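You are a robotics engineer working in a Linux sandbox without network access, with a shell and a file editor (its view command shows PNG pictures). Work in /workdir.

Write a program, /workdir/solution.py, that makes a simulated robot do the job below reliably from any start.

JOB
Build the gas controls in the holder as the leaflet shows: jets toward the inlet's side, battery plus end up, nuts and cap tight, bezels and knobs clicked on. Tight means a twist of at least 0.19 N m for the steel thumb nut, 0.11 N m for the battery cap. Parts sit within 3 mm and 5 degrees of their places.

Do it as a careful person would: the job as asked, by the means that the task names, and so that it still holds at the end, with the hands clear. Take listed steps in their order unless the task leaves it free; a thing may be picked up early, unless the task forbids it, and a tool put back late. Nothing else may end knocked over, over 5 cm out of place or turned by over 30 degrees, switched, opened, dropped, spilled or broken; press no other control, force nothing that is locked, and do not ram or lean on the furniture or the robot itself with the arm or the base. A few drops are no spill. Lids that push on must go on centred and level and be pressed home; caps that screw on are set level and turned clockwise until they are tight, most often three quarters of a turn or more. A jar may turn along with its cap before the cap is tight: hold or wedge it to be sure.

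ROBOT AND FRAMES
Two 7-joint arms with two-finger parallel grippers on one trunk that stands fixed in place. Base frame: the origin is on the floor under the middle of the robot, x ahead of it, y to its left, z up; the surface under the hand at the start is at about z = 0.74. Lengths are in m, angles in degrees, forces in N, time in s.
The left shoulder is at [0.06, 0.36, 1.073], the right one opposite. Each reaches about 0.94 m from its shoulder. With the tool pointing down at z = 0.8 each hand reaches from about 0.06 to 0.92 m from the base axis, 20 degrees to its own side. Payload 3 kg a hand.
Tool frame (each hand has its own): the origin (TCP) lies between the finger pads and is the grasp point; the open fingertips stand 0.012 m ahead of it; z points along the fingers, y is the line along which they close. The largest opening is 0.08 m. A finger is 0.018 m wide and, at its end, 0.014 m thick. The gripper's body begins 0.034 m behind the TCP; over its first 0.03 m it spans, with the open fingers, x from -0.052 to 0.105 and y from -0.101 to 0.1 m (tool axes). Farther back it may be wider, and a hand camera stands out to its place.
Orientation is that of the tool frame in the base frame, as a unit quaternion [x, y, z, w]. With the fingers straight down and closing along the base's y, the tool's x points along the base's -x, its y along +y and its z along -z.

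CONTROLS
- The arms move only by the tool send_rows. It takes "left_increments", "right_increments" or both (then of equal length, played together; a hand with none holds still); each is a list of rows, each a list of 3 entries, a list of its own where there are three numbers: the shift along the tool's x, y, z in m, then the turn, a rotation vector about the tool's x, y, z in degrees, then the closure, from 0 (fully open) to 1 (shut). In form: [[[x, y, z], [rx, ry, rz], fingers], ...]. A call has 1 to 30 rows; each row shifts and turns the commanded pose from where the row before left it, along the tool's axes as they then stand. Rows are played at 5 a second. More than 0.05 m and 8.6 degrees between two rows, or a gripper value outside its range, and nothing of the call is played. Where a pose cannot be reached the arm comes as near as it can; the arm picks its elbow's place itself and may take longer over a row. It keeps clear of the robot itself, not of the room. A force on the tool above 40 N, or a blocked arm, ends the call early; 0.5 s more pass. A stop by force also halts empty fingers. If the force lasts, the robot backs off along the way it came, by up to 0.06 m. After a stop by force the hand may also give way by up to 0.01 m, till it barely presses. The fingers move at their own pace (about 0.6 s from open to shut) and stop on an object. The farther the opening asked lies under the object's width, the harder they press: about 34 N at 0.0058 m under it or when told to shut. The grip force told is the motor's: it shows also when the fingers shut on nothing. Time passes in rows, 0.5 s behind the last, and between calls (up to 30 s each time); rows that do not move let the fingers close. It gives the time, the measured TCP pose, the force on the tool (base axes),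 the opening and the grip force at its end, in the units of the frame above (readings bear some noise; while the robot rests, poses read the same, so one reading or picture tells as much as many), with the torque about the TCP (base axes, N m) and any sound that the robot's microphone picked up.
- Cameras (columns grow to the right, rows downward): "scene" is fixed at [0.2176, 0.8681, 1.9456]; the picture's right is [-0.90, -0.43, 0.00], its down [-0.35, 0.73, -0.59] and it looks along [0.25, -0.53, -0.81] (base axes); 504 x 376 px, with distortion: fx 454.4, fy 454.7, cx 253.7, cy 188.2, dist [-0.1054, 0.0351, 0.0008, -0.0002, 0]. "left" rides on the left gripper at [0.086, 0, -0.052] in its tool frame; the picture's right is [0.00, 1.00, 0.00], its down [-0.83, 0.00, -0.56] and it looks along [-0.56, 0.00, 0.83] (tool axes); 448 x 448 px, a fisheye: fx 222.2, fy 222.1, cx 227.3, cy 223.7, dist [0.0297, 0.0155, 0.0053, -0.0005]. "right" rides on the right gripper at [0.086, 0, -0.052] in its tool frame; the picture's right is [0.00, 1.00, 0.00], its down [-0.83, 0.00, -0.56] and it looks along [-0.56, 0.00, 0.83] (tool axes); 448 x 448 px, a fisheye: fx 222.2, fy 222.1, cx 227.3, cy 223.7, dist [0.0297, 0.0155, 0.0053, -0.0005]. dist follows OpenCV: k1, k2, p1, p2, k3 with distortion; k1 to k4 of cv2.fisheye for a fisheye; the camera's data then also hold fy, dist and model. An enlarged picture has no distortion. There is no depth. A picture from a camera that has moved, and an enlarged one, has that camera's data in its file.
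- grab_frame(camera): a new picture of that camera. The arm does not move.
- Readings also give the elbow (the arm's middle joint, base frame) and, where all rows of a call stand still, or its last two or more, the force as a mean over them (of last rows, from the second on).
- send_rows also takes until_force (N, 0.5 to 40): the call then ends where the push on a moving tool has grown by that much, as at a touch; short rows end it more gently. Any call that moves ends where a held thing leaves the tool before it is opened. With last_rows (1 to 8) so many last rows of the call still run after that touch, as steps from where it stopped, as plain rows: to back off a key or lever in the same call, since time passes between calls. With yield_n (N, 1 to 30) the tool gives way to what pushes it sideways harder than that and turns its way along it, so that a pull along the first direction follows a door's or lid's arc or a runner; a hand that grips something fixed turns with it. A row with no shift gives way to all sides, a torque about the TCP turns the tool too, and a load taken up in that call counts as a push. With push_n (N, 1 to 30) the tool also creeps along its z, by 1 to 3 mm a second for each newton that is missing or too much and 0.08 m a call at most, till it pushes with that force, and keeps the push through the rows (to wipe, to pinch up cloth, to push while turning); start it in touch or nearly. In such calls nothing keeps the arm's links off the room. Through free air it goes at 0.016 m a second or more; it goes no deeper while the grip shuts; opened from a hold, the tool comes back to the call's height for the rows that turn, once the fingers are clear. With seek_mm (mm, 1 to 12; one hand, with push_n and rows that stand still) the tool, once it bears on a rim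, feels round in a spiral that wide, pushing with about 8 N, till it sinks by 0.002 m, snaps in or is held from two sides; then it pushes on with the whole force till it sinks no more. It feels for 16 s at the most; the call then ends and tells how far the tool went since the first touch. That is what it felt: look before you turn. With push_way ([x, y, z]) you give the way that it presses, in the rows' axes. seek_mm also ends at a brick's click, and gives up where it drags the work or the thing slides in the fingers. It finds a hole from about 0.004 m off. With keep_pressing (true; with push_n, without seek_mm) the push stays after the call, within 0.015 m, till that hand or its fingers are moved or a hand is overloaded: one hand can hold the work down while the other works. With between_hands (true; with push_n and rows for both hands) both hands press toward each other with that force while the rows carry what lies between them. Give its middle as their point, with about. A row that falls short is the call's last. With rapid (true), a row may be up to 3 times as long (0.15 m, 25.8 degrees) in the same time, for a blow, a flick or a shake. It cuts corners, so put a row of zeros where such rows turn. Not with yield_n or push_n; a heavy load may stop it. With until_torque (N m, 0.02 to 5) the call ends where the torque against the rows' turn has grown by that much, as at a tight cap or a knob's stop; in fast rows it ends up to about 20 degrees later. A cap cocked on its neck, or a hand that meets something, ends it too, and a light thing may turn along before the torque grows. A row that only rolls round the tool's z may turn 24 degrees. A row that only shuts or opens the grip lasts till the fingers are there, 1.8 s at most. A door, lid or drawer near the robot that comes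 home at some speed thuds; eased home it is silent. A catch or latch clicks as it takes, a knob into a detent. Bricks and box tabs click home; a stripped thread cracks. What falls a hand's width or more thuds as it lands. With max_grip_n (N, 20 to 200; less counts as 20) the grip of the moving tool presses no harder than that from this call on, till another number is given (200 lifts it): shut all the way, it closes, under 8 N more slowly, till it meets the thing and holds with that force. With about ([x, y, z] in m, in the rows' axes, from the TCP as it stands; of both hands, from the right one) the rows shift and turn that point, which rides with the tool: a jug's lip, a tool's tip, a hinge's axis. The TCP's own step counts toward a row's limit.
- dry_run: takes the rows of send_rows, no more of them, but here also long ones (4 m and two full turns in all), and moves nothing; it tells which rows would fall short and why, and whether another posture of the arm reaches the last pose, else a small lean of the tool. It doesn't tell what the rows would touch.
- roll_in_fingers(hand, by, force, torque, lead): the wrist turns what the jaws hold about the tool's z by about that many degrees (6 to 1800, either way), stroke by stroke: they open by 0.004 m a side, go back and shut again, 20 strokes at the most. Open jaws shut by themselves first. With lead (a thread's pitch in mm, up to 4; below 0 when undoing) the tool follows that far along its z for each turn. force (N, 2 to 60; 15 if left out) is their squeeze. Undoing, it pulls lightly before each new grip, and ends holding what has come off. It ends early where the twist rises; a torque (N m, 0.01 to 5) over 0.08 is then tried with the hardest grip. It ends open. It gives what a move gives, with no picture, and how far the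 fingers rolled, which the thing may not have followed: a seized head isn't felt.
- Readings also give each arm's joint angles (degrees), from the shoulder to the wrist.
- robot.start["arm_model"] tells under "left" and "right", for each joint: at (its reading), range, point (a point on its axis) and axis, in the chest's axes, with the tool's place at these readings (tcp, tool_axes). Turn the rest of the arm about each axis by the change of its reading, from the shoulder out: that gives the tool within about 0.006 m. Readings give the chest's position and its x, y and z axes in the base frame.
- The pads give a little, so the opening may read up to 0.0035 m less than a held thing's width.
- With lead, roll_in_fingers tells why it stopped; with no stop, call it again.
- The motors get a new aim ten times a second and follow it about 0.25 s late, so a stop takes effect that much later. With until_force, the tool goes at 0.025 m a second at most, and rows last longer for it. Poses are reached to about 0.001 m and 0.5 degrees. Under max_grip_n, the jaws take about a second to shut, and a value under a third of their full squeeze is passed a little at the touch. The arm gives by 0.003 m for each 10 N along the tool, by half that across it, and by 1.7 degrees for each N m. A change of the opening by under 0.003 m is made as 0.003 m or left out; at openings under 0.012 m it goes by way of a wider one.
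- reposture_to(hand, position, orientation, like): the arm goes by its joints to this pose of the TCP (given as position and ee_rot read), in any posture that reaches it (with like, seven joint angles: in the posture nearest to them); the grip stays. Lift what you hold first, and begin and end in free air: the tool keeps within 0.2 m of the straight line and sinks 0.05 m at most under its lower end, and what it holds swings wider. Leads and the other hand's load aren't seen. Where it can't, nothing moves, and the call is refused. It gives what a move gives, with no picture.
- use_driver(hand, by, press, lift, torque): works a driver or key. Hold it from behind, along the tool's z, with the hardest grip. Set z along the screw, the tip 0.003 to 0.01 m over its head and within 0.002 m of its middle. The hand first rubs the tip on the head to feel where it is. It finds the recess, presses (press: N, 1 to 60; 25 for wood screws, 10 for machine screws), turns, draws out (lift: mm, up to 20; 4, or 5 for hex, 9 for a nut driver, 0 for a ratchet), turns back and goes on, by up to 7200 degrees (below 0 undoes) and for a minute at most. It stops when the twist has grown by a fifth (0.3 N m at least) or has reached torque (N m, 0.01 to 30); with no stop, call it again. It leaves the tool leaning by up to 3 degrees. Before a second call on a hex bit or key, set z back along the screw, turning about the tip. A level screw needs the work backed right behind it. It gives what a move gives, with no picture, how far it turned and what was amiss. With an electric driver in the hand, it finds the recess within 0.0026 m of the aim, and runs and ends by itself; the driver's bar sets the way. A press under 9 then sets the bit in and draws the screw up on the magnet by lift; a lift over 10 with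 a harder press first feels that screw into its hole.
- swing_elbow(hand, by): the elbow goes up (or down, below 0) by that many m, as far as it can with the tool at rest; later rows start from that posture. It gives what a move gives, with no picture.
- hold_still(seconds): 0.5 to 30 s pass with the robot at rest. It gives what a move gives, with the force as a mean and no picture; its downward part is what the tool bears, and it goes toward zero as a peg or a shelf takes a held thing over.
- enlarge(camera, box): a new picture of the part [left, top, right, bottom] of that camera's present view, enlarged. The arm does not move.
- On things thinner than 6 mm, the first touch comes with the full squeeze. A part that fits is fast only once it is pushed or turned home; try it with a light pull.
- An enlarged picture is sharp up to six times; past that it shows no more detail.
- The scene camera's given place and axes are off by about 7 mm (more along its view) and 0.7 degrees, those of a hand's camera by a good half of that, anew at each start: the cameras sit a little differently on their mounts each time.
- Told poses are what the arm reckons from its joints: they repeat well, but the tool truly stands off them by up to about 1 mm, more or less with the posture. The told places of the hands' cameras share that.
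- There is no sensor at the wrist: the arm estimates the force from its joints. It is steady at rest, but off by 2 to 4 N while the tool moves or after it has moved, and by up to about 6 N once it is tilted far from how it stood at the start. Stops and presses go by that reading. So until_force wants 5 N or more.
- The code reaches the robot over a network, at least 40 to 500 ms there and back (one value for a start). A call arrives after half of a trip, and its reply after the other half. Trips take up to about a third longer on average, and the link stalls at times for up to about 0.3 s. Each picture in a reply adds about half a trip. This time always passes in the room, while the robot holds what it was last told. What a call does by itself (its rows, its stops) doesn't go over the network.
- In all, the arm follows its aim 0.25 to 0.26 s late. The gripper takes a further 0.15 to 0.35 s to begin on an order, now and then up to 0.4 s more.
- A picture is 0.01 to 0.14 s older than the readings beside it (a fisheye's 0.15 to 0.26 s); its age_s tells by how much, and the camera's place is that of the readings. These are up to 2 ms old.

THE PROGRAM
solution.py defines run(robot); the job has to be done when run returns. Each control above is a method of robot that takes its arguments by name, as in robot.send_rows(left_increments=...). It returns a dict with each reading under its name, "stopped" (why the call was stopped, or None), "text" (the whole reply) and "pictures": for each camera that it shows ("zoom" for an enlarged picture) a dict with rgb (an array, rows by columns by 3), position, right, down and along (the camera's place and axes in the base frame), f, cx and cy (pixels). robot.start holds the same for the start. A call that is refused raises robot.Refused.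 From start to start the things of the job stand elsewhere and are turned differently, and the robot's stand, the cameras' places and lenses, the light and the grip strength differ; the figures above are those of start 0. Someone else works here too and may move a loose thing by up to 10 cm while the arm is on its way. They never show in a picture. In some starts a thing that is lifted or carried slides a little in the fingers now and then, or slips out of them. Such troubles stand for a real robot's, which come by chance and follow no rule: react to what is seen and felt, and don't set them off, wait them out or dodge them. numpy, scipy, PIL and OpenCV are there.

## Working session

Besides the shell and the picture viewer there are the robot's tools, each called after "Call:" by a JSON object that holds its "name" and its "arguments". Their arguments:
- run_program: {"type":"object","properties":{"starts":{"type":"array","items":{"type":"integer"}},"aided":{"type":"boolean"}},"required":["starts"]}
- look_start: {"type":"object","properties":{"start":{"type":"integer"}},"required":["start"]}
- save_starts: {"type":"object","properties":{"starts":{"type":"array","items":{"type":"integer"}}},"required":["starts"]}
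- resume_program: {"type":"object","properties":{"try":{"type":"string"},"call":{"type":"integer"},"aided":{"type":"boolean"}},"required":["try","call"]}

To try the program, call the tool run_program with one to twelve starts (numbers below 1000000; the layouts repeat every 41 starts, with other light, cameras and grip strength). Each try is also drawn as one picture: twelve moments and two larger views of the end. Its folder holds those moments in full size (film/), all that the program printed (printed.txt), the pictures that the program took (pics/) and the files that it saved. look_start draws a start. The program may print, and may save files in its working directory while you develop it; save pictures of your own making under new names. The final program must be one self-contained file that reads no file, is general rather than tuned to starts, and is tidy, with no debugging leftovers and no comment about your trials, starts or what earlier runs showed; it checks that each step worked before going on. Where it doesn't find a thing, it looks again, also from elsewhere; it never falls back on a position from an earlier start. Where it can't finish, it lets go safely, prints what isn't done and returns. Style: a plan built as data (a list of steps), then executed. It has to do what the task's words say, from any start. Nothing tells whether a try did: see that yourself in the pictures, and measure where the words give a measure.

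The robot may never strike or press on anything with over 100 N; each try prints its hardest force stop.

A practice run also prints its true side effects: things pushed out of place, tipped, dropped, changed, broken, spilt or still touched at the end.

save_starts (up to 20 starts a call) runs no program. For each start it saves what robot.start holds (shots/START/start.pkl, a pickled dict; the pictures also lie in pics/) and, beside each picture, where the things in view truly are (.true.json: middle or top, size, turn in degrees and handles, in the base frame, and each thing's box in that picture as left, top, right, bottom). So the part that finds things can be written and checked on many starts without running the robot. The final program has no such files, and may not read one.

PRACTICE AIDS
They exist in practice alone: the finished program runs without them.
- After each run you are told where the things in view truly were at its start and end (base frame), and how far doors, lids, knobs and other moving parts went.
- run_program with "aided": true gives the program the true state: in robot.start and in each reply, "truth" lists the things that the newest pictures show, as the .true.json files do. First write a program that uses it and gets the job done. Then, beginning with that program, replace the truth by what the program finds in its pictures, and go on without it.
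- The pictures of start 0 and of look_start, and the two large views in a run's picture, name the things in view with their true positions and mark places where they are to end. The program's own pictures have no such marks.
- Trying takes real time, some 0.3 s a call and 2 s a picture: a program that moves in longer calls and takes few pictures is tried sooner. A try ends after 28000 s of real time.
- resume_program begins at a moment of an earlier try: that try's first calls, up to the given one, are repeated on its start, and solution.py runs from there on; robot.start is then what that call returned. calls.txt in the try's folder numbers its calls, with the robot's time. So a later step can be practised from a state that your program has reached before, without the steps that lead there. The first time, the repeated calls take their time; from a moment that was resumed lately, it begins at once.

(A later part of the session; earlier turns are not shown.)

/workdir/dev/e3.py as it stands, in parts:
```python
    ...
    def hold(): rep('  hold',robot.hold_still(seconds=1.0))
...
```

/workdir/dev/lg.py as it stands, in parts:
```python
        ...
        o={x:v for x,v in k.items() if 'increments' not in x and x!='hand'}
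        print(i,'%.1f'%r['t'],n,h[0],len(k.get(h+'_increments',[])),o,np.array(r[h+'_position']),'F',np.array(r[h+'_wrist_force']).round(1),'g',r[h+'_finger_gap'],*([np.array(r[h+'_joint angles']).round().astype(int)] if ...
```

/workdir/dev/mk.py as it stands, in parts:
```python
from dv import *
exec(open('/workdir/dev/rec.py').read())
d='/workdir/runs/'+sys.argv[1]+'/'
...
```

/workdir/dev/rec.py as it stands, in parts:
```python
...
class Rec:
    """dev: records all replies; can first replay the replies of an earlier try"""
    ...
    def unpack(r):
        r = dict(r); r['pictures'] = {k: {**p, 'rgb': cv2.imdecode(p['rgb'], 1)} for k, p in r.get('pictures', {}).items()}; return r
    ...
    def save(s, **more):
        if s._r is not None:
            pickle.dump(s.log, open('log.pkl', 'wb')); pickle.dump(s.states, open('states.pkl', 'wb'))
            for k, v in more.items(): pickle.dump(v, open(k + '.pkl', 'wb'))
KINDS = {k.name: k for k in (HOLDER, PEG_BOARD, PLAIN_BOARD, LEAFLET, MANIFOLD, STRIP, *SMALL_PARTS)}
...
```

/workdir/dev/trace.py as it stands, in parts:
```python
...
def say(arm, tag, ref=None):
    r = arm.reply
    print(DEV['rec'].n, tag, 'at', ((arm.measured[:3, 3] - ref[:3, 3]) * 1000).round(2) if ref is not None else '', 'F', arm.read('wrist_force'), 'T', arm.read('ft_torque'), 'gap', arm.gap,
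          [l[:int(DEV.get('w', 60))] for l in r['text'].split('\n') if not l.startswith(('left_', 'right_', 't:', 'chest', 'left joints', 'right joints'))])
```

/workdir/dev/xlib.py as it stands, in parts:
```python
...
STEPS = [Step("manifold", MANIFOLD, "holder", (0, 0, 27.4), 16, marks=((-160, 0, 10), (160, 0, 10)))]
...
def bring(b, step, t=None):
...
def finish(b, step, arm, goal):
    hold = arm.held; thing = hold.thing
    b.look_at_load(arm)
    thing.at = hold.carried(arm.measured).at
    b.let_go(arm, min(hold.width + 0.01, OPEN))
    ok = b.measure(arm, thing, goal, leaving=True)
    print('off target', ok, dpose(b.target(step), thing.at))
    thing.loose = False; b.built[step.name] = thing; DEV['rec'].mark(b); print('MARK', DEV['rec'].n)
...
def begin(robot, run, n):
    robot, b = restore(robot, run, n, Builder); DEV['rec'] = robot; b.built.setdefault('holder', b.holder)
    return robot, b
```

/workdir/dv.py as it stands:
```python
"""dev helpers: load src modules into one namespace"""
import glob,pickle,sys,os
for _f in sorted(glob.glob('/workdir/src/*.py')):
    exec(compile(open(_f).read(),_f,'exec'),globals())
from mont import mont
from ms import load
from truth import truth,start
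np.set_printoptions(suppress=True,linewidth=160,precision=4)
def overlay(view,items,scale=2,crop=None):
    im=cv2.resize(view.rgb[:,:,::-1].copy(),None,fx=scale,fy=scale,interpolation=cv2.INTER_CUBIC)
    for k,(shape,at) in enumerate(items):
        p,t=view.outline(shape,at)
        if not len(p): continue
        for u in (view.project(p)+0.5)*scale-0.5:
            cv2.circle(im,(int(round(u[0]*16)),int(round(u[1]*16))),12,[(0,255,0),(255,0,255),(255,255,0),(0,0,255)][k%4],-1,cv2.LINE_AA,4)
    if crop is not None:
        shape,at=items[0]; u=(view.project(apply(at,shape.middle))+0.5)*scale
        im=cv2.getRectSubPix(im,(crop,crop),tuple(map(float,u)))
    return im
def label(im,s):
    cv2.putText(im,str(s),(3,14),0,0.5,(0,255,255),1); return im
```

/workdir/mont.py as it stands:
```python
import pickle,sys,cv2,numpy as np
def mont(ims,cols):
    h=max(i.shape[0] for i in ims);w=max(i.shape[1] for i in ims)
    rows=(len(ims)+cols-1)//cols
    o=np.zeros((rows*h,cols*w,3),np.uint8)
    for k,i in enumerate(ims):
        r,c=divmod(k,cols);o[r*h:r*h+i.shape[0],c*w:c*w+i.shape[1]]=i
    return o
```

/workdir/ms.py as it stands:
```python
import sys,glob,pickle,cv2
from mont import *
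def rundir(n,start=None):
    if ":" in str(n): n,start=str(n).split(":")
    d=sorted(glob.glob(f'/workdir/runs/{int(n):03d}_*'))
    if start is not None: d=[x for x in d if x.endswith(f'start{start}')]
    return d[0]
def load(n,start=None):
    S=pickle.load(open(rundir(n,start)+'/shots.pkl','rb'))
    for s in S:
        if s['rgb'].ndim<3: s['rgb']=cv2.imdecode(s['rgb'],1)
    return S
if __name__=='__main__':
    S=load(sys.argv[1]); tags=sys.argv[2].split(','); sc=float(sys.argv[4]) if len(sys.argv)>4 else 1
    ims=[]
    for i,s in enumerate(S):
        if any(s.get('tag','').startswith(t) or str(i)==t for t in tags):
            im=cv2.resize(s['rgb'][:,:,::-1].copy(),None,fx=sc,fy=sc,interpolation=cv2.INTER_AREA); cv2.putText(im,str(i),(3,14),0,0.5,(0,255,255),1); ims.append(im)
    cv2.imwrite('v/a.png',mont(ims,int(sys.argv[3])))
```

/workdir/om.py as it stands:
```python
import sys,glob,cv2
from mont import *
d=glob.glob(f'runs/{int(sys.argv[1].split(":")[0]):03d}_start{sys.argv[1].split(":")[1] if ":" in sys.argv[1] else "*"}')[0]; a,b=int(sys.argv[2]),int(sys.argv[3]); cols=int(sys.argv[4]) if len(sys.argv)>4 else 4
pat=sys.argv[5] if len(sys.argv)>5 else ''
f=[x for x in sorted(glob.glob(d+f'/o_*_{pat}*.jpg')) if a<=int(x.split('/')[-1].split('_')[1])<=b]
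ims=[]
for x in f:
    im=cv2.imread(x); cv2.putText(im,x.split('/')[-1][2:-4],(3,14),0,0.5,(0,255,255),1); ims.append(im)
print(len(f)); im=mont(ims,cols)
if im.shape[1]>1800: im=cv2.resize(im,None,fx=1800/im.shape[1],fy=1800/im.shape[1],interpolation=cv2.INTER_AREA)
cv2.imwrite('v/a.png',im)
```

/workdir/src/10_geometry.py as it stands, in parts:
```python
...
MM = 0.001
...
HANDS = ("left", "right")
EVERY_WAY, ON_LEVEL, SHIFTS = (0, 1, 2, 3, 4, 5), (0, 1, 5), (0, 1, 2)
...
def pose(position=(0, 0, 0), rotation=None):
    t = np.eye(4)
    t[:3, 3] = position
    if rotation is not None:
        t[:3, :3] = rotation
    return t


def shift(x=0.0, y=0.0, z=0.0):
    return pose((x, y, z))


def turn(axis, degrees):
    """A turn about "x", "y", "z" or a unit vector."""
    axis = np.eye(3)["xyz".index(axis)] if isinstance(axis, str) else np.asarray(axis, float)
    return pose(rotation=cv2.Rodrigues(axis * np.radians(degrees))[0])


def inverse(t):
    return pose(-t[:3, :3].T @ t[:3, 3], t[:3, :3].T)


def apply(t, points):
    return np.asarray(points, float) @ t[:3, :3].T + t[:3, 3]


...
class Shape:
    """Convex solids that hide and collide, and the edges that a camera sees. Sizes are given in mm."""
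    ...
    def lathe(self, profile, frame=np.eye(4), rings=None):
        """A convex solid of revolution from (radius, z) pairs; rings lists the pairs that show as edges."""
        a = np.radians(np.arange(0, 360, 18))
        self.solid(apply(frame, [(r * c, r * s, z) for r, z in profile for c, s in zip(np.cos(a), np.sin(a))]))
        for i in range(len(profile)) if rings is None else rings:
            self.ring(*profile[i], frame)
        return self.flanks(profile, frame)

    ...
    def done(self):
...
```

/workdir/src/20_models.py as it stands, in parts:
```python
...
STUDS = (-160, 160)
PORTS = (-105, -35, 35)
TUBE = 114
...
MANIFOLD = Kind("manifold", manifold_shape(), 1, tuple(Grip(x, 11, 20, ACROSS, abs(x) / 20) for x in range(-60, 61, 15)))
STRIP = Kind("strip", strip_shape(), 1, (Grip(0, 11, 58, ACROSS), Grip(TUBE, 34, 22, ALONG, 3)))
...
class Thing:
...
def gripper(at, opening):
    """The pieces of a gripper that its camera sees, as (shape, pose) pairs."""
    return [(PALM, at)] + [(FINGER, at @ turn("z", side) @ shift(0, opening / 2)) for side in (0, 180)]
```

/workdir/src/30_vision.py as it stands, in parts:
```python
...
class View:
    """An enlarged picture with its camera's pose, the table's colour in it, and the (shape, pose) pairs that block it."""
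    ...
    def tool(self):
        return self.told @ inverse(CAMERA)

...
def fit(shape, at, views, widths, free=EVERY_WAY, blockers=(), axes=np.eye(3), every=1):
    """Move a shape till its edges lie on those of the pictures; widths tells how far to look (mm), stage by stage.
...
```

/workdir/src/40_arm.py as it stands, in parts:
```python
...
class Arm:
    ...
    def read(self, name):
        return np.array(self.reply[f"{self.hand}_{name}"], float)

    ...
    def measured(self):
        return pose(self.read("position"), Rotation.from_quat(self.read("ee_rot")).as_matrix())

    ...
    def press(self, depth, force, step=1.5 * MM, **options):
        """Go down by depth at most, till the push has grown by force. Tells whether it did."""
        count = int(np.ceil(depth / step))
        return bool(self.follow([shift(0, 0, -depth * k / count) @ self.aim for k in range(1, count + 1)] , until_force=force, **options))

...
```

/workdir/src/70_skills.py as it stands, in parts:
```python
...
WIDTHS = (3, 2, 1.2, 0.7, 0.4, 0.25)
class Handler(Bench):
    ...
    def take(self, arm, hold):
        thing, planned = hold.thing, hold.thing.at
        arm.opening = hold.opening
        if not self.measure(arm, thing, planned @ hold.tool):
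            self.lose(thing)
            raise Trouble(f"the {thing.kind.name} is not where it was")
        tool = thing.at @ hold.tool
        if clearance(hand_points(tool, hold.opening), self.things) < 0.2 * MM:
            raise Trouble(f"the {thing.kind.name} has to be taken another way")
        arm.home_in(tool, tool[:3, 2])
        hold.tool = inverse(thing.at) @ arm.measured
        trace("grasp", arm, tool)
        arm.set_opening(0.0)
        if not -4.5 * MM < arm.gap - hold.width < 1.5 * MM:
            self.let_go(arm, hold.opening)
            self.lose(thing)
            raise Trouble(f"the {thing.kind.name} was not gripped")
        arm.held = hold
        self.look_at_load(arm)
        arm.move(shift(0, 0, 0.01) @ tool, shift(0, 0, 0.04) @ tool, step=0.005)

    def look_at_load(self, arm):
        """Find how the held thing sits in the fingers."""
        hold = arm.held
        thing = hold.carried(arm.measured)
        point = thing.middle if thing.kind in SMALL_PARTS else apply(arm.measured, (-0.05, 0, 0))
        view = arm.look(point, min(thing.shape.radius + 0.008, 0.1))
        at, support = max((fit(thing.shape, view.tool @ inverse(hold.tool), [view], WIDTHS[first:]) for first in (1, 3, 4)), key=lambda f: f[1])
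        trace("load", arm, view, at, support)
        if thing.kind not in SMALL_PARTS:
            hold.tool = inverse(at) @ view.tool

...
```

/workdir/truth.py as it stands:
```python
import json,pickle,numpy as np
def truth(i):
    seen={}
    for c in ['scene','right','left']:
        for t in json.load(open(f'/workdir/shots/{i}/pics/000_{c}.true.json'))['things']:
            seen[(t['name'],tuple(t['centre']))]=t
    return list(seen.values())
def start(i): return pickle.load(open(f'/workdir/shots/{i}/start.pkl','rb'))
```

Call:
{"name": "resume_program", "arguments": {"try": "011_start20", "call": 177}}

```text
start 20: the program ran to its end; ended at 638 s after 198 calls; force stops 0; side effects: none; picture: runs/012_start20/film.png
truly, at the start (base frame, m): gas manifold middle [0.734, 0.078, 0.774], turned -94.0 degrees; control strip middle [0.837, 0.089, 0.762], turned -88.0 degrees; gas valve middle [0.765, 0.427, 0.793], turned 139.0 degrees; gas valve middle [0.544, 0.184, 0.779], turned 148.0 degrees; gas valve middle [0.836, 0.551, 0.779], turned -55.0 degrees; white spacer middle [0.73, 0.334, 0.772], turned -43.0 degrees; white spacer middle [0.584, 0.432, 0.758], turned 156.0 degrees; teal battery middle [0.528, -0.097, 0.765], turned -171.0 degrees; black bezel middle [0.723, -0.146, 0.761], turned 114.0 degrees; small silver knob middle [0.883, -0.252, 0.753], turned -42.0 degrees; black bezel middle [0.536, -0.318, 0.747], turned 154.0 degrees; small silver knob middle [0.628, 0.06, 0.765], turned -59.0 degrees; black bezel middle [0.677, -0.392, 0.747], turned -92.0 degrees; small silver knob middle [0.805, -0.201, 0.767], turned -142.0 degrees; steel thumb nut middle [0.829, 0.466, 0.747], turned 126.0 degrees; steel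 thumb nut middle [0.846, 0.335, 0.747], turned -16.0 degrees
truly, at the end (base frame, m): gas manifold middle [0.651, 0.096, 0.809], turned -90.0 degrees; control strip middle [0.837, 0.089, 0.762], turned -88.0 degrees; gas valve middle [0.651, 0.12, 0.82], turned -90.0 degrees; gas valve middle [0.76, -0.068, 0.766], turned -47.0 degrees; gas valve middle [0.661, 0.182, 0.827], turned -91.0 degrees; white spacer middle [0.642, 0.235, 0.808], turned 0.0 degrees; white spacer middle [0.626, -0.138, 0.761], turned 0.0 degrees; teal battery middle [0.528, -0.097, 0.765], turned -171.0 degrees; black bezel middle [0.723, -0.146, 0.761], turned 115.0 degrees; small silver knob middle [0.883, -0.252, 0.753], turned -42.0 degrees; black bezel middle [0.536, -0.318, 0.747], turned 154.0 degrees; small silver knob middle [0.491, 0.035, 0.753], turned -77.0 degrees; black bezel middle [0.677, -0.392, 0.747], turned -92.0 degrees; small silver knob middle [0.805, -0.201, 0.767], turned -142.0 degrees; steel thumb nut middle [0.829, 0.466, 0.747], turned 126.0 degrees; steel thumb nut middle [0.846, 0.335, 0.747], turned -16.0 degrees
 measure valve [0.6511 0.0479 0.8248] tilt 3.4 sup 0.07 like 0.49 [ 2.47 -1.37 -0.35] mm [ 2.58 -2.97  1.79] deg
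off target False [-1.1   2.56  6.46] mm [-0.02  0.21  0.2 ] deg
MARK 311
== spacer 0 left cost 0.8 [ 0.  0. 25.] yaw 90
317 aim spacer 0 [ 0.22 -2.41 -0.92] mm [0. 0. 0.] deg 0.4293202482577346
321 measure spacer [0.7288 0.3331 0.772 ] tilt 0.1 sup 0.72 like 0.85 [-0.51 -0.22 -0.17] mm [0.4  0.22 0.96] deg
325 grasp left err [-0.29  0.13  0.36] mm [ 0.11 -0.12  0.06] deg
327 load gap 13.9 sup 0.79 d [-1.17 -0.09  0.83] [0.28 0.81 0.02]
330 load gap 13.9 sup 0.79 d [-1.71  0.01  1.06] [0.25 0.71 0.28]
334 entry at [-0.01  0.71 49.49] F [-0.4  0.6  0.6] T [0.   0.02 0.01] gap 0.0139 []
335 p7 at [-0.41  0.41 47.39] F [-0.6  0.9  0.7] T [ 0.   -0.01  0.03] gap 0.0139 ['stopped in row 5 (left hand): the force on the tool changed ']
336 p15 at [ 0.59  0.31 47.29] F [-0.9  0.4  0.6] T [0.02 0.02 0.08] gap 0.0139 ['stopped in row 7 (left hand): the force on the tool changed ']
337 p28 at [ 1.29 -3.39 44.49] F [-4.1 -0.9 25.6] T [0.01 0.23 0.13] gap 0.0139 []
338 load gap 13.9 sup 0.77 d [-2.73 -0.03  0.04] [ 0.08 -8.04 -0.34]
344 measure spacer [0.6432 0.2412 0.8586] tilt 9.9 sup 0.16 like 0.89 [-0.51 -6.67 -5.48] mm [-8.01  5.64  2.89] deg
off target False [ 1.14  2.22 44.58] mm [  -0.86    1.11 -179.71] deg
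MARK 344
== spacer 1 left cost 0.3 [ 0.  0. 25.] yaw 0
348 aim spacer 1 [-0.31  1.48 -2.17] mm [0. 0. 0.] deg 0.34650504960782785
352 measure spacer [0.583  0.4307 0.7581] tilt 0.2 sup 0.71 like 0.84 [-0.03 -1.03 -0.79] mm [0.22 0.24 1.07] deg
356 grasp left err [ 0.89  0.26 -0.54] mm [0.34 0.23 0.04] deg
358 load gap 14.2 sup 0.79 d [-1.    0.04  0.41] [0.29 0.53 0.01]
361 load gap 14.2 sup 0.78 d [-1.41  0.08  0.6 ] [0.36 0.8  0.11]
365 entry at [ 0.32 -0.05 49.21] F [-0.7  1.5  3.7] T [-0.03 -0.15  0.12] gap 0.0142 []
366 p7 at [ 0.32 -0.05 36.01] F [-0.4  0.2  1. ] T [ 0.04 -0.03  0.11] gap 0.0142 ['stopped in row 13 (left hand): the force on the tool changed']
367 p15 at [ 0.72 -0.15 35.91] F [-0.4  0.1  1.9] T [0.07 0.12 0.11] gap 0.0142 ['stopped in row 7 (left hand): the force on the tool changed ']
368 p28 at [ 2.42 -0.95 36.51] F [-4.6  6.2 26.4] T [0.27 0.09 0.11] gap 0.0145 []
369 load gap 14.5 sup 0.73 d [-1.56  0.04  0.61] [0.59 0.58 0.01]
375 measure spacer [ 0.6361 -0.0766  0.838 ] tilt 29.6 sup 0.40 like 0.01 [-13.56  -0.26   0.91] mm [-2.68 30.64 -0.1 ] deg
off target False [-0.78  3.03 36.48] mm [ 0.32 -0.05 90.02] deg
MARK 375
```

```bash
cd /workdir && cut -c1-200 runs/012_start20/printed.txt | head -60; ./py om.py 12 0 260 6
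```

```text
== manifold right cost 1.9 [ 0.   0.  16.5] yaw 90
186 aim manifold [ 0.04 -0.11  0.06] mm [0.   0.   0.03] deg 0.5360242614530931
190 measure manifold [0.7344 0.0763 0.7742] tilt 0.4 sup 0.46 like 0.94 [1.08 0.35 0.54] mm [-0.37  0.13 -0.54] deg
194 grasp right err [-0.07  0.04 -0.01] mm [-0.01 -0.16  0.04] deg
196 load gap 20.0 sup 0.57 d [ 9.27  1.49 -1.31] [ 4.75 -0.69 -0.01]
199 load gap 20.0 sup 0.66 d [-0.94  0.24 -0.01] [0.98 0.23 0.05]
203 entry at [ 0.37  0.25 17.3 ] F [ 0.7 -1.4 -3.1] T [0.21 0.04 0.11] gap 0.02 []
204 p7 at [0.07 0.25 8.8 ] F [ 2.3 -2.4 -0.4] T [0.33 0.21 0.1 ] gap 0.02 ['stopped in row 9 (right hand): the force on the tool changed']
205 p15 at [0.37 0.45 8.3 ] F [ 2.9 -1.  -1.2] T [0.43 0.09 0.16] gap 0.02 ['stopped in row 7 (right hand): the force on the tool changed']
206 p28 at [ 0.77 -0.05  8.4 ] F [ 0.6 -3.3  0.1] T [0.4  0.1  0.12] gap 0.02 ['stopped in row 10 (right hand): the force on the tool change']
207 load gap 20.0 sup 0.70 d [ 0.78 -2.4   2.16] [-8.66 -2.37 -0.22]
213 measure manifold [0.6516 0.0842 0.8081] tilt 2.7 sup 0.63 like 0.75 [ 0.69  2.39 -1.08] mm [8.91 0.07 0.02] deg
off target True [0.06 0.33 6.75] mm [ 0.8   2.57 -0.19] deg
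MARK 213
== valve 0 left cost 0.2 [ 0.8  0.  42. ] yaw 0
219 aim valve 0 [ 1.19 -2.22  4.86] mm [0. 0. 0.] deg 0.3832859769294764
224 measure valve [0.8357 0.5498 0.7774] tilt 0.2 sup 0.56 like 0.95 [ 0.6  -0.1  -1.25] mm [-0.14  0.15  0.35] deg
228 grasp left err [-0.01  0.79 -0.05] mm [ 0.14 -0.07  0.03] deg
230 load gap 6.1 sup 0.65 d [ 0.56  0.57 -0.92] [0.09 0.01 0.15]
233 load gap 6.1 sup 0.70 d [ 0.69  0.58 -1.  ] [ 0.25 -0.08 -0.  ]
237 entry at [ 0.29  0.51 15.45] F [-1.4  1.   0.1] T [-0.09 -0.18  0.17] gap 0.0061 []
238 p7 at [0.29 0.31 3.65] F [-0.7  1.2  2. ] T [-0.1   0.    0.19] gap 0.0061 ['stopped in row 12 (left hand): the force on the tool changed']
239 p15 at [0.89 0.01 3.45] F [-1.2  1.2  2.2] T [-0.07 -0.06  0.2 ] gap 0.0061 ['stopped in row 7 (left hand): the force on the tool changed ']
240 p28 at [1.39 0.21 3.35] F [-0.4  0.9  1.6] T [ 0.03 -0.09  0.15] gap 0.0061 ['stopped in row 10 (left hand): the force on the tool changed']
241 load gap 6.1 sup 0.70 d [ 1.24  0.68 -0.89] [-0.03  1.36 -0.17]
247 measure valve [0.6491 0.1876 0.8323] tilt 2.6 sup 0.67 like 0.98 [-0.31 -2.18  1.27] mm [-0.84  0.08 -0.  ] deg
off target True [-0.67 -0.71  4.59] mm [-0.79  0.05 -0.1 ] deg
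MARK 247
== valve 1 left cost 1.1 [ 0.8  0.  42. ] yaw 0
251 aim valve 1 [-1.88  0.08 -4.94] mm [0. 0. 0.] deg 0.8303529282264228
255 measure valve [0.7647 0.4266 0.7921] tilt 0.1 sup 0.64 like 0.93 [ 0.12  0.11 -0.68] mm [0.25 0.25 0.77] deg
259 grasp left err [ 0.26 -0.28  0.59] mm [ 0.05 -0.1   0.04] deg
261 load gap 6.1 sup 0.64 d [ 0.52 -0.45 -0.24] [ 0.25 -0.2  -0.18]
264 load gap 6.1 sup 0.73 d [ 0.53 -0.47 -0.2 ] [ 0.17 -0.18 -0.02]
268 entry at [ 0.24  1.08 14.73] F [-1.2  1.5 -0.9] T [-0.07 -0.13  0.03] gap 0.0061 []
269 p7 at [0.34 0.28 0.33] F [-0.2  0.8  2.5] T [-0.03  0.    0.05] gap 0.0061 ['stopped in row 12 (left hand): the force on the tool changed']
270 p15 at [0.84 0.08 0.03] F [-0.6  1.1  3.4] T [0.03 0.05 0.1 ] gap 0.0061 ['stopped in row 7 (left hand): the force on the tool changed ']
271 p28 at [ 1.74  0.08 -0.07] F [-1.   0.3  1.7] T [ 0.02 -0.19  0.11] gap 0.0061 ['stopped in row 10 (left hand): the force on the tool changed']
272 load gap 6.1 sup 0.67 d [ 1.2  -0.37 -0.18] [-0.06  1.44 -0.1 ]
278 measure valve [0.6493 0.1188 0.8199] tilt 2.6 sup 0.69 like 0.97 [ 0.68 -2.45  0.36] mm [-1.16  0.05  0.2 ] deg
off target True [ 0.61 -0.46  0.25] mm [-0.81  0.05  0.34] deg
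MARK 278
== valve 2 right cost 1.3 [ 0.8  0.  42. ] yaw 180
284 aim valve 2 [1.33 1.98 1.61] mm [0. 0. 0.] deg 0.657156386386522
288 measure valve [0.5441 0.1828 0.7789] tilt 0.2 sup 0.51 like 0.94 [-1.96  0.12 -0.31] mm [ 0.15  0.36 -0.12] deg
292 grasp right err [ 0.09 -0.85 -0.73] mm [0.19 0.37 0.1 ] deg
294 load gap 6.1 sup 0.45 d [-0.98 -0.78 -0.28] [ 0.07 -0.18  0.21]
297 load gap 6.1 sup 0.52 d [ 0.22 -0.74 -1.57] [ 0.1  -0.42  0.11]
301 entry at [ 0.58  0.44 15.13] F [-1.6 -0.3  0.6] T [ 0.01 -0.03  0.18] gap 0.0061 []
302 p7 at [0.68 0.34 6.83] F [-1.4 -0.4  1.2] T [0.   0.02 0.16] gap 0.0061 ['stopped in row 10 (right hand): the force on the tool change']
303 p15 at [1.58 0.64 6.83] F [-0.6 -0.9  0.8] T [0.   0.07 0.11] gap 0.0061 ['stopped in row 7 (right hand): the force on the tool changed']
304 p28 at [2.48 0.64 6.53] F [-4.6 -4.3 24.6] T [-0.1   0.32 -0.03] gap 0.0061 []
305 load gap 6.1 sup 0.51 d [-0.76 -0.64 -1.33] [-0.27 -3.    0.05]
311 measure valve [0.6511 0.0479 0.8248] tilt 3.4 sup 0.07 like 0.49 [ 2.47 -1.37 -0.35] mm [ 2.58 -2.97  1.79] deg
off target False [-1.1   2.56  6.46] mm [-0.02  0.21  0.2 ] deg
MARK 311
== spacer 0 left cost 0.8 [ 0.  0. 25.] yaw 90
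317 aim spacer 0 [ 0.22 -2.41 -0.92] mm [0. 0. 0.] deg 0.4293202482577346
321 measure spacer [0.7288 0.3331 0.772 ] tilt 0.1 sup 0.72 like 0.85 [-0.51 -0.22 -0.17] mm [0.4  0.22 0.96] deg
325 grasp left err [-0.29  0.13  0.36] mm [ 0.11 -0.12  0.06] deg
24
```

```bash
cd /workdir && ./py om.py 12 0 213 4
```

```text
11
```

View /workdir/v/a.png

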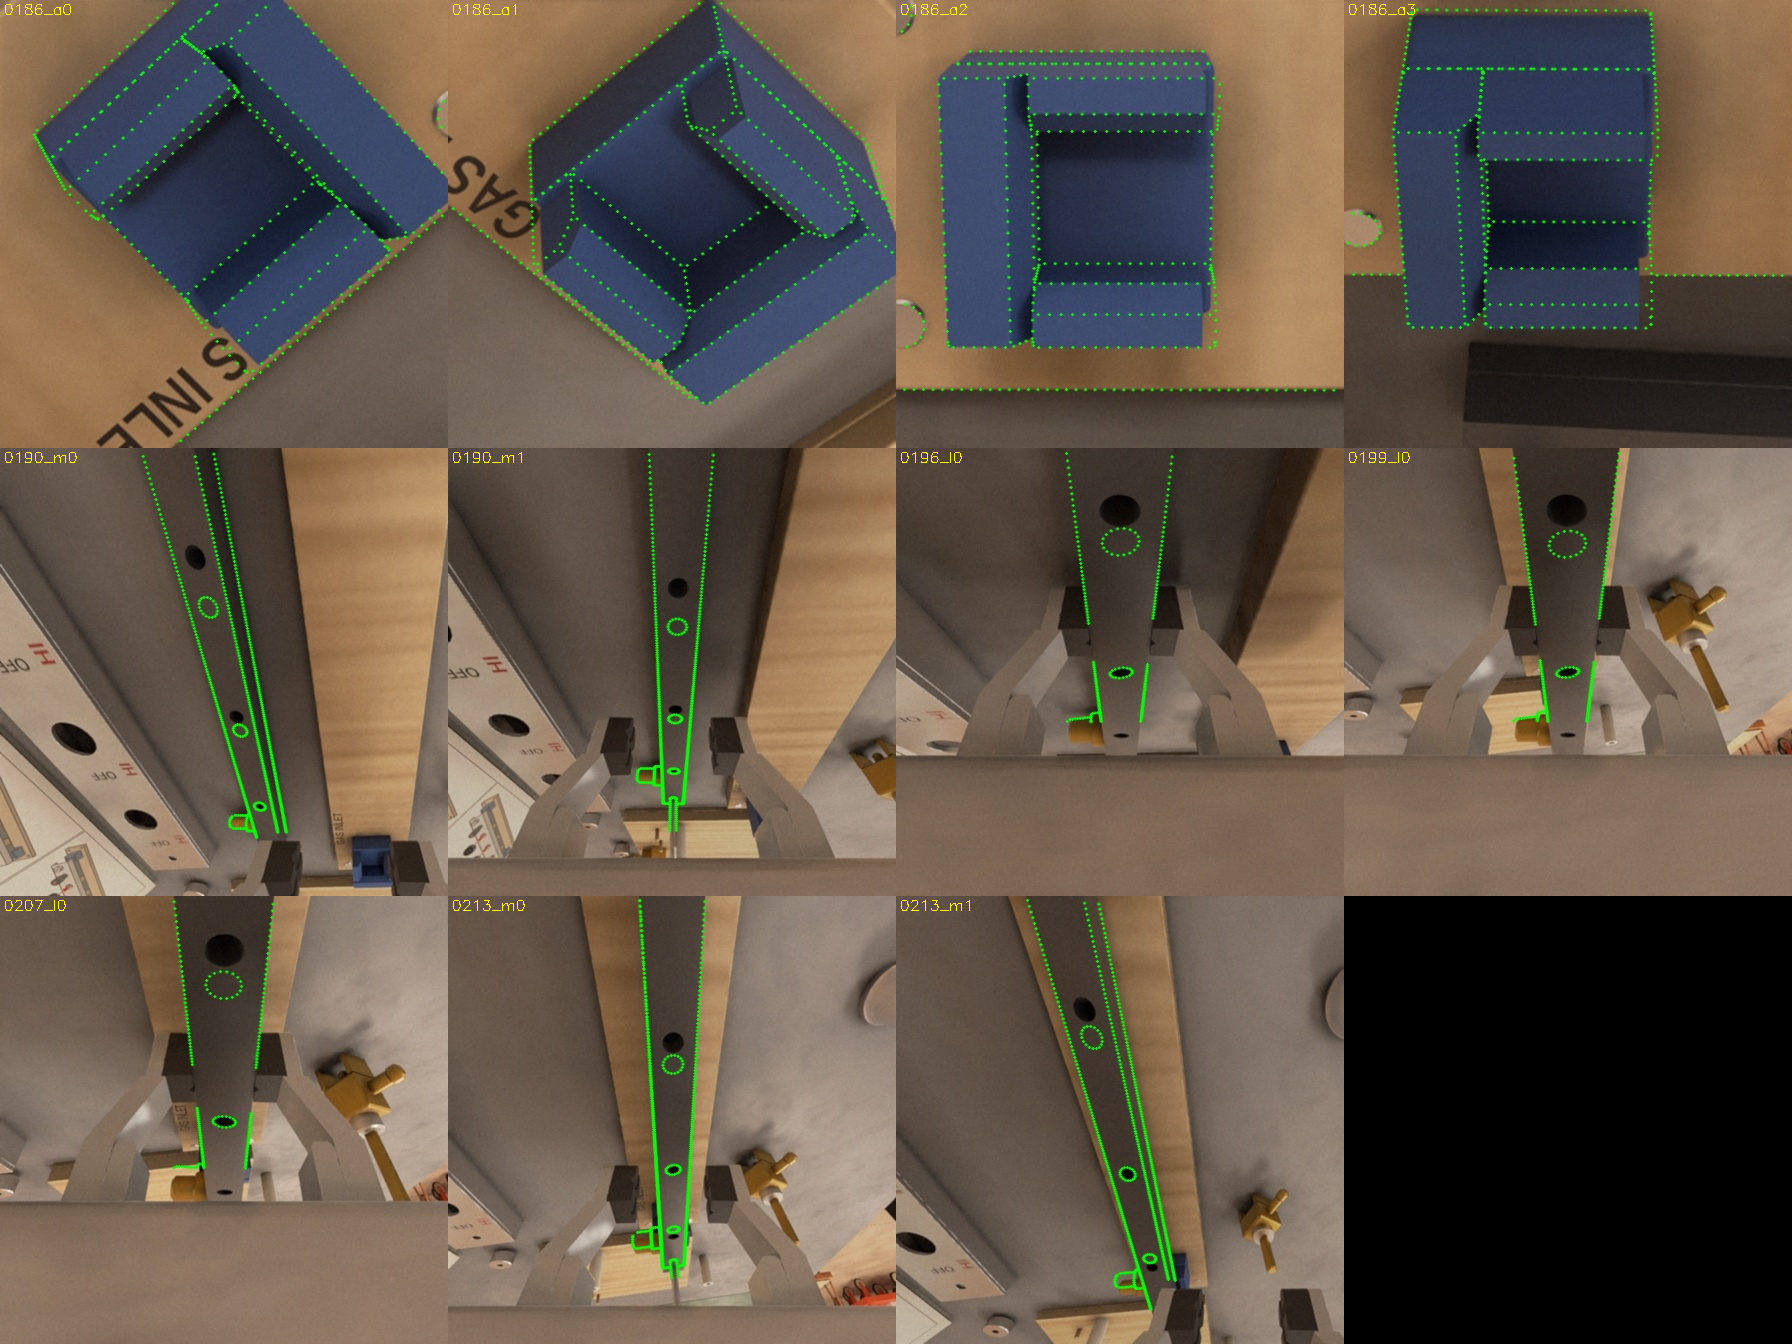

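```bash
cd /workdir && cat > dev/g1.py <<'EOF'
from dv import *
import collections
S=collections.defaultdict(lambda: collections.defaultdict(list))
for i in range(30):
    for t in truth(i):
        S[t['name']][tuple(t['size'])].append(i)
for k,v in S.items():
    print(k); 
    for s,l in v.items(): print('   ',s,sorted(set(l)))
print(truth(20)[0],truth(20)[1])
EOF
./py dev/g1.py | cut -c1-400 | head -60
```

```text
gas manifold
    (0.344, 0.044, 0.068) [0, 1, 2, 3, 4, 5, 6, 7, 8, 9, 10, 11, 12, 13, 14, 15, 16, 17, 18, 19, 20, 21, 22, 23, 24, 25, 26, 27, 28, 29]
control strip
    (0.356, 0.058, 0.045) [0, 1, 2, 3, 4, 5, 6, 7, 8, 9, 10, 11, 12, 13, 14, 15, 16, 17, 18, 19, 20, 21, 22, 23, 24, 25, 26, 27, 28, 29]
gas valve
    (0.024, 0.053, 0.077) [0, 1, 2, 3, 4, 5, 6, 7, 8, 9, 10, 11, 12, 13, 14, 15, 16, 17, 18, 19, 20, 21, 22, 23, 24, 25, 26, 27, 28, 29]
white spacer
    (0.015, 0.014, 0.036) [0, 1, 2, 3, 4, 5, 6, 7, 8, 9, 10, 11, 12, 13, 14, 15, 16, 17, 18, 19, 20, 21, 22, 23, 24, 25, 26, 27, 28, 29]
teal battery
    (0.014, 0.014, 0.05) [0, 1, 2, 3, 4, 5, 6, 7, 8, 9, 10, 11, 12, 13, 14, 15, 16, 17, 18, 19, 20, 21, 22, 23, 24, 25, 26, 27, 28, 29]
black bezel
    (0.048, 0.048, 0.014) [0, 1, 2, 3, 4, 5, 6, 7, 8, 9, 10, 11, 12, 13, 14, 15, 16, 17, 18, 19, 20, 21, 22, 23, 24, 25, 26, 27, 28, 29]
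small silver knob
    (0.038, 0.038, 0.027) [0, 1, 2, 3, 4, 5, 6, 7, 8, 9, 10, 11, 12, 13, 14, 15, 16, 17, 18, 19, 20, 21, 22, 23, 24, 25, 26, 27, 28, 29]
steel thumb nut
    (0.025, 0.025, 0.015) [0, 1, 2, 3, 4, 5, 6, 7, 8, 9, 10, 11, 12, 13, 14, 15, 16, 17, 18, 19, 20, 21, 22, 23, 24, 25, 26, 27, 28, 29]
{'name': 'gas manifold', 'centre': [0.734, 0.078, 0.774], 'size': [0.344, 0.044, 0.068], 'yaw': -94.0, 'tilt': 0, 'foot_top_z': [0.74, 0.808], 'box': [55, 251, 201, 292]} {'name': 'control strip', 'centre': [0.837, 0.089, 0.762], 'size': [0.356, 0.058, 0.045], 'yaw': -88.0, 'tilt': 0, 'foot_top_z': [0.74, 0.785], 'box': [80, 278, 211, 313]}
```

```bash
cd /workdir && cat > dev/g2.py <<'EOF'
from dv import *
# rectified views of strip and manifold from the start pictures
rows=[]
for i in range(30):
    s=start(i); out=[]
    for name,z in (('control strip',0.7606),):
        t=[t for t in truth(i) if t['name']==name][0]
        at=pose((*t['centre'][:2],z))@turn('z',t['turn'] if 'turn' in t else t['yaw'])
        X,Y=np.meshgrid(np.arange(-200,200,1.0),np.arange(40,-40,-1.0)); P=apply(at,np.c_[X.ravel(),Y.ravel(),0*X.ravel()]*MM)
        for c in ('scene','left','right'):
            p=s['pictures'][c]; R=np.array([p['right'],p['down'],p['along']]); L=(P-p['position'])@R.T
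            K=np.array([[p['f'],0,p['cx']],[0,p['f'],p['cy']],[0,0,1.]])
            uv=(cv2.projectPoints(L,np.zeros(3),np.zeros(3),K,np.array(p['dist']))[0] if c=='scene' else cv2.fisheye.projectPoints(L[None],np.zeros(3),np.zeros(3),K,np.array(p['dist']))[0]).reshape(*X.shape,2).astype(np.float32)
            if c!='scene': out.append(cv2.remap(p['rgb'][:,:,::-1].copy(),uv,None,cv2.INTER_CUBIC))
    rows.append(label(np.hstack(out),i))
cv2.imwrite('v/a.png',np.hstack([np.vstack(rows[:15]),np.vstack(rows[15:])]))
EOF
./py dev/g2.py
```

```text
(no output)
```

View /workdir/v/a.png

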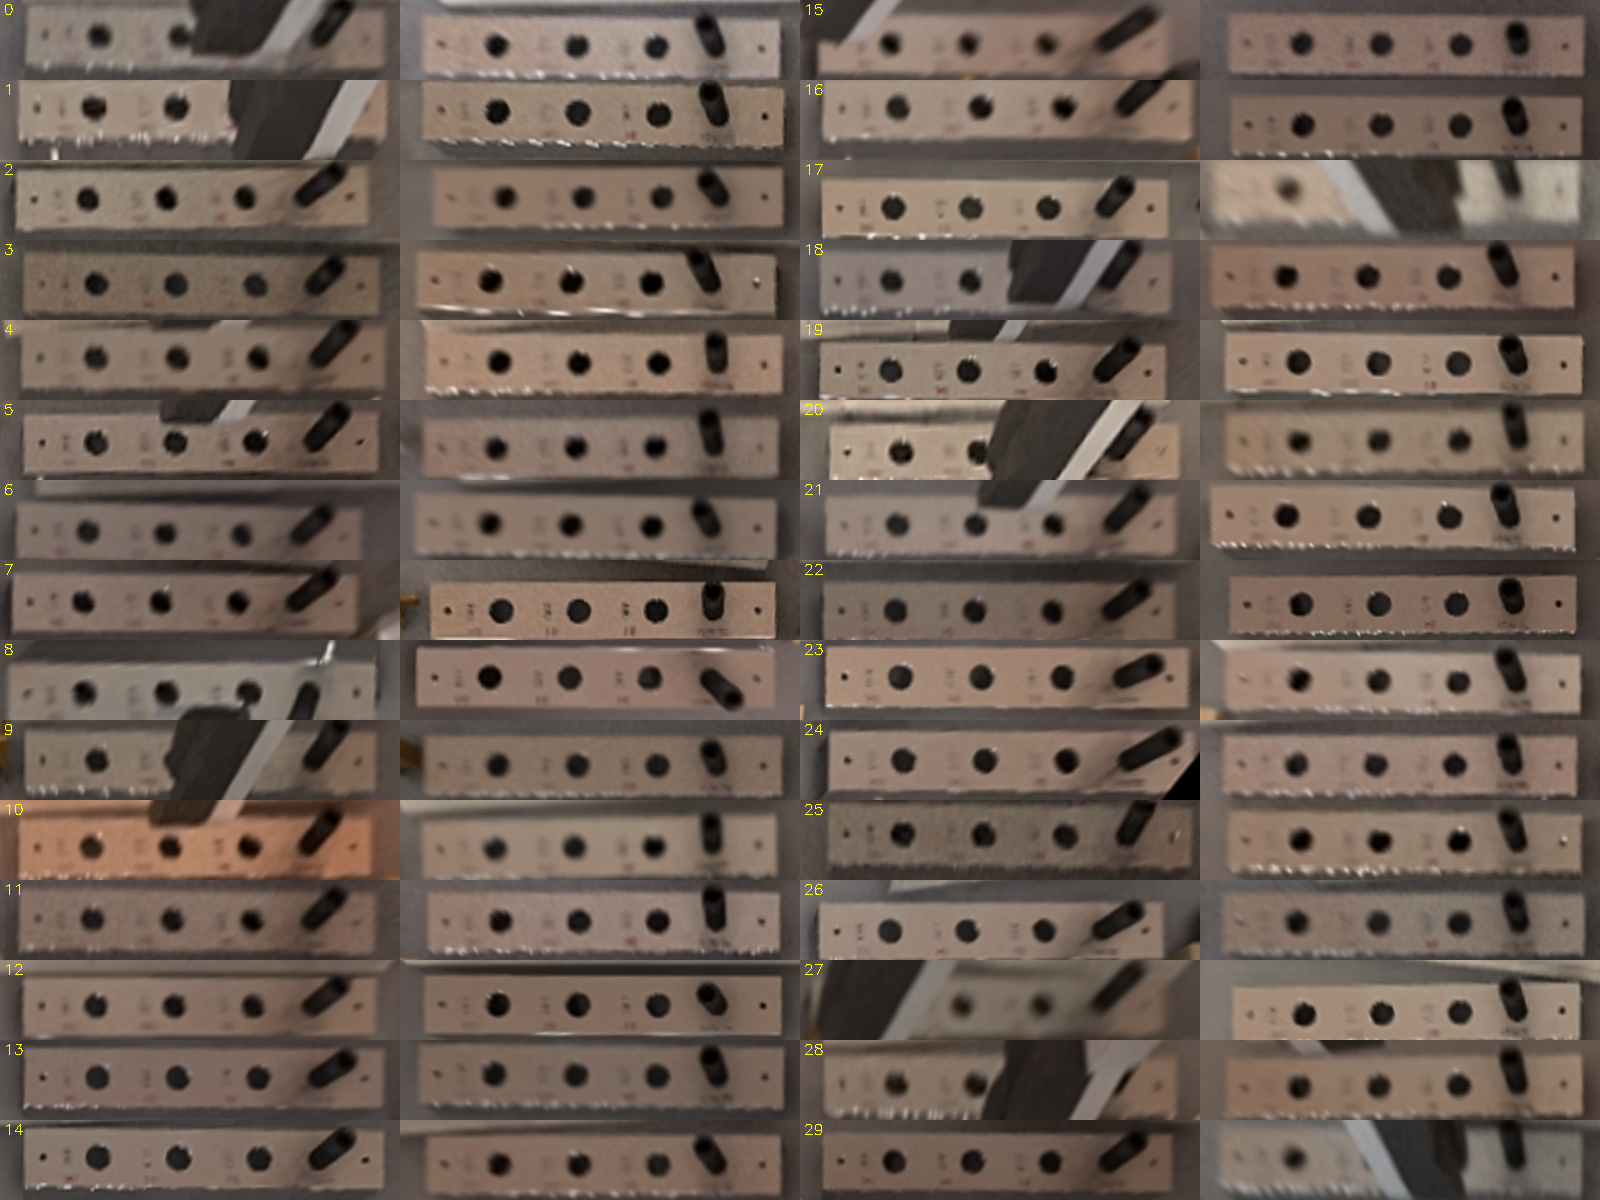

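```bash
cd /workdir && cat >> dv.py <<'EOF'
exec(open('/workdir/dev/rec.py').read())
_logs={}
def logview(run,n,mounts=None):
    """the View of enlarge call n of a run"""
    if run not in _logs:
        st=pickle.load(open(f'/workdir/runs/{run}/states.pkl','rb')); _logs[run]=(pickle.load(open(f'/workdir/runs/{run}/log.pkl','rb')),st[min(st)])
    log,st=_logs[run]; name,k,r=log[n]; assert name=='enlarge',(n,name)
    h=k['camera']; a=st['arms'][HANDS.index(h)]
    v=View(Rec.unpack(r)['pictures']['zoom'],a['mount'],a['grey']); v.hand=h; v.n=n
    g=[x[2][h+'_finger_gap'] for x in log[:n] if h+'_finger_gap' in x[2]][-1]; v.blockers=gripper(v.tool,g); return v
def logviews(run,a,b):
    logview(run,5); return [logview(run,n) for n in range(a,b+1) if n<len(_logs[run][0]) and _logs[run][0][n][0]=='enlarge']
def logthings(run,n):
    st=pickle.load(open(f'/workdir/runs/{run}/states.pkl','rb'))[n]; return [Thing(KINDS[k],at,l) for k,at,l in st['things']]
EOF
sed -i 's/^PORTS = .*/PORTS = (-105, -25, 55)/' src/20_models.py
cat > dev/g3.py <<'EOF'
from dv import *
ims=[]
for run,n in (('009_start20',156),('009_start0',145)):
    things=logthings(run,n); views=[v for v in logviews(run,55,n) if v.scale<1500]
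    for kind,feats in ((STRIP,[(x,13,20.6) for x in PORTS]+[(x,3.8,20.6) for x in STUDS]+[(TUBE,7.5,44.6)]),(MANIFOLD,[(x,4.4,20) for x in PORTS])):
        t=[t for t in things if t.kind is kind][0]; oth=[o for o in things if o is not t]
        at,s=fit(kind.shape,t.at,views,(2,1,0.7,0.5),ON_LEVEL,oth); print(run,kind.name,s,(inverse(t.at)@at)[:3,3]*1000)
        for x,r,z in feats:
            ring=Shape('black').lathe([(r,z-0.2),(r,z)],rings=(1,)).done()
            a,s=fit(ring,at@shift(x*MM),views,(3,2,1,0.7,0.5),(0,1)); print('  ',x,((inverse(at)@a)[:3,3]*1000).round(1),round(s,2))
EOF
./py dev/g3.py
```

```text
009_start20 strip 0.5729379293357721 [-0.0591 -0.3583  0.    ]
   -105 [-105.7   -0.     0. ] 0.91
   -25 [-25.5  -0.2   0. ] 0.68
   55 [55.2  0.7  0. ] 0.76
   -160 [-160.6    0.4    0. ] 0.9
   160 [160.4   0.    0. ] 0.72
   114 [114.2  -0.3   0. ] 0.65
009_start20 manifold 0.49230440328535247 [-0.1062 -0.1394  0.    ]
   -105 [-105.2   -0.1    0. ] 0.92
   -25 [-25.3  -0.8   0. ] 0.9
   55 [55.6  0.5  0. ] 0.79
009_start0 strip 0.589301268385834 [-0.0685 -0.2051  0.    ]
   -105 [-105.7    0.1    0. ] 0.87
   -25 [-25.4   0.3   0. ] 0.85
   55 [55.1  0.3  0. ] 0.77
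   -160 [-161.   -0.    0.] 0.83
   160 [160.4  -0.1   0. ] 0.72
   114 [114.3  -0.7   0. ] 0.68
009_start0 manifold 0.45668065393309243 [0.1181 0.0082 0.    ]
   -105 [-105.3   -0.3    0. ] 0.74
   -25 [-25.   0.   0.] 0.78
   55 [55.6 -0.1  0. ] 0.8
```

```bash
cd /workdir
python3 - <<'EOF'
p='/workdir/src/70_skills.py'; s=open(p).read()
s=s.replace("[view], WIDTHS[first:]) for first in (1, 3, 4))","[view], WIDTHS[first:], (0, 1, 2, 4, 5), axes=view.tool[:3, :3]) for first in (1, 3, 4))")
s=s.replace("        hold.tool = inverse(thing.at) @ arm.measured\n","        hold.tool = hold.tool @ pose(apply(inverse(tool), arm.measured[:3, 3]) * (1, 0, 1))\n")
open(p,'w').write(s)
EOF
cat > dev/x2.py <<'EOF'
def run(robot):
    robot, b = begin(robot, '011_start20', 177)
    try:
        for step in STEPS[:6]:
            arm, goal = bring(b, step)
            arm.press((step.entry + 6) * MM, 7); say(arm, 'p7', goal)
            arm.press(0.012, 15); say(arm, 'p15', goal)
            finish(b, step, arm, goal)
    except Exception: traceback.print_exc()
    robot.save()
EOF
./build dev/rec.py dev/trace.py dev/xlib.py dev/x2.py
```

```text
1658 solution.py
```

Call:
{"name": "resume_program", "arguments": {"try": "011_start20", "call": 177}}

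```text
start 20: the program ran to its end; ended at 615 s after 189 calls; force stops 0; side effects: none; picture: runs/013_start20/film.png
truly, at the start (base frame, m): gas manifold middle [0.734, 0.078, 0.774], turned -94.0 degrees; control strip middle [0.837, 0.089, 0.762], turned -88.0 degrees; gas valve middle [0.765, 0.427, 0.793], turned 139.0 degrees; gas valve middle [0.544, 0.184, 0.779], turned 148.0 degrees; gas valve middle [0.836, 0.551, 0.779], turned -55.0 degrees; white spacer middle [0.73, 0.334, 0.772], turned -43.0 degrees; white spacer middle [0.584, 0.432, 0.758], turned 156.0 degrees; teal battery middle [0.528, -0.097, 0.765], turned -171.0 degrees; black bezel middle [0.723, -0.146, 0.761], turned 114.0 degrees; small silver knob middle [0.883, -0.252, 0.753], turned -42.0 degrees; black bezel middle [0.536, -0.318, 0.747], turned 154.0 degrees; small silver knob middle [0.628, 0.06, 0.765], turned -59.0 degrees; black bezel middle [0.677, -0.392, 0.747], turned -92.0 degrees; small silver knob middle [0.805, -0.201, 0.767], turned -142.0 degrees; steel thumb nut middle [0.829, 0.466, 0.747], turned 126.0 degrees; steel thumb nut middle [0.846, 0.335, 0.747], turned -16.0 degrees
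truly, at the end (base frame, m): gas manifold middle [0.651, 0.086, 0.801], turned -90.0 degrees; control strip middle [0.837, 0.089, 0.762], turned -88.0 degrees; gas valve middle [0.651, 0.031, 0.812], turned -90.0 degrees; gas valve middle [0.651, 0.111, 0.812], turned -90.0 degrees; gas valve middle [0.651, 0.192, 0.812], turned -90.0 degrees; white spacer middle [0.64, 0.246, 0.805], turned -126.0 degrees; white spacer middle [0.64, -0.074, 0.805], turned 65.0 degrees; teal battery middle [0.528, -0.097, 0.765], turned -171.0 degrees; black bezel middle [0.723, -0.146, 0.761], turned 114.0 degrees; small silver knob middle [0.883, -0.252, 0.753], turned -42.0 degrees; black bezel middle [0.536, -0.318, 0.747], turned 154.0 degrees; small silver knob middle [0.491, 0.035, 0.753], turned -77.0 degrees; black bezel middle [0.677, -0.392, 0.747], turned -92.0 degrees; small silver knob middle [0.805, -0.201, 0.767], turned -142.0 degrees; steel thumb nut middle [0.829, 0.466, 0.747], turned 126.0 degrees; steel thumb nut middle [0.846, 0.335, 0.747], turned -16.0 degrees
0.04 -0.02  0.05] gap 0.0061 ['stopped in row 7 (left hand): the force on the tool changed ']
298 load gap 6.1 sup 0.69 d [ 0.6  -0.15 -0.1 ] [-0.    0.05  0.  ]
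304 measure valve [0.6501 0.0306 0.811 ] tilt 0.2 sup 0.69 like 0.98 [ 0.32 -1.04 -0.  ] mm [-0.38 -0.09 -0.02] deg
off target True [ 0.17 -0.08 -0.91] mm [-0.    0.    0.07] deg
MARK 304
== spacer 0 left cost 1.0 [ 0.  0. 25.] yaw -90
308 aim spacer 0 [-0.37 -0.14 -0.59] mm [0. 0. 0.] deg 0.7321067063602655
312 measure spacer [0.7289 0.3332 0.7713] tilt 0.1 sup 0.82 like 0.89 [-0.41 -0.08 -0.81] mm [0.38 0.25 0.66] deg
316 grasp left err [ 0.03 -0.24  0.71] mm [ 0.12  0.11 -0.23] deg
318 load gap 13.9 sup 0.79 d [-1.04 -0.15  0.06] [-0.01  0.92  1.2 ]
321 load gap 13.9 sup 0.77 d [-1.27 -0.19  0.2 ] [-0.    0.81  0.04]
325 entry at [ 0.83 -0.08 49.29] F [-1.   1.1  0.9] T [-0.03 -0.17  0.15] gap 0.0139 []
327 p7 at [ 0.43 -0.08 -0.91] F [0.1 2.  1.5] T [-0.04  0.07  0.1 ] gap 0.0139 ['stopped in row 6 (left hand): the force on the tool changed ']
328 p15 at [ 0.53 -0.08 -0.91] F [-0.3  2.1  1.4] T [-0.08  0.06  0.06] gap 0.0139 ['stopped in row 6 (left hand): the force on the tool changed ']
329 load gap 13.9 sup 0.82 d [-1.48 -0.18  0.34] [-0.    1.29  0.62]
335 measure spacer [0.6386 0.2483 0.8042] tilt 8.7 sup 0.58 like 0.90 [-5.01 -0.57  0.18] mm [-0.72  8.75  0.08] deg
off target True [-4.89 -0.14 -0.74] mm [-0.96  8.67  0.01] deg
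MARK 335
== spacer 1 left cost 0.8 [ 0.  0. 25.] yaw -90
339 aim spacer 1 [ 0.11  0.63 -1.25] mm [0. 0. 0.] deg 0.6154436550105645
343 measure spacer [0.5831 0.4307 0.7571] tilt 0.2 sup 0.70 like 0.87 [-0.02 -0.99 -1.84] mm [0.24 0.5  0.33] deg
347 grasp left err [0.25 0.52 0.22] mm [0.11 0.11 0.1 ] deg
349 load gap 14.5 sup 0.79 d [-1.14 -0.16 -0.29] [ 0.02  0.91 -2.06]
352 load gap 14.5 sup 0.69 d [-1.46 -0.16 -0.13] [ 0.1   0.89 -1.86]
356 entry at [ 0.41 -0.39 49.14] F [-0.1  1.4  1.4] T [-0.11 -0.01  0.11] gap 0.0145 []
358 p7 at [0.51 0.21 0.04] F [-0.7  1.7  1.4] T [-0.07  0.02  0.13] gap 0.0145 ['stopped in row 6 (left hand): the force on the tool changed ']
359 p15 at [ 0.51  0.21 -0.06] F [-0.3  2.   1.2] T [-0.1   0.05  0.14] gap 0.0145 ['stopped in row 7 (left hand): the force on the tool changed ']
360 load gap 14.5 sup 0.79 d [-1.69 -0.2   0.06] [ 0.12  1.35 -1.58]
366 measure spacer [ 0.6389 -0.0745  0.8043] tilt 0.4 sup 0.82 like 0.92 [ 0.88 -0.37  0.51] mm [-0.75 -0.34 -0.25] deg
off target True [0.53 0.45 0.35] mm [-0.    0.    0.02] deg
MARK 366
```

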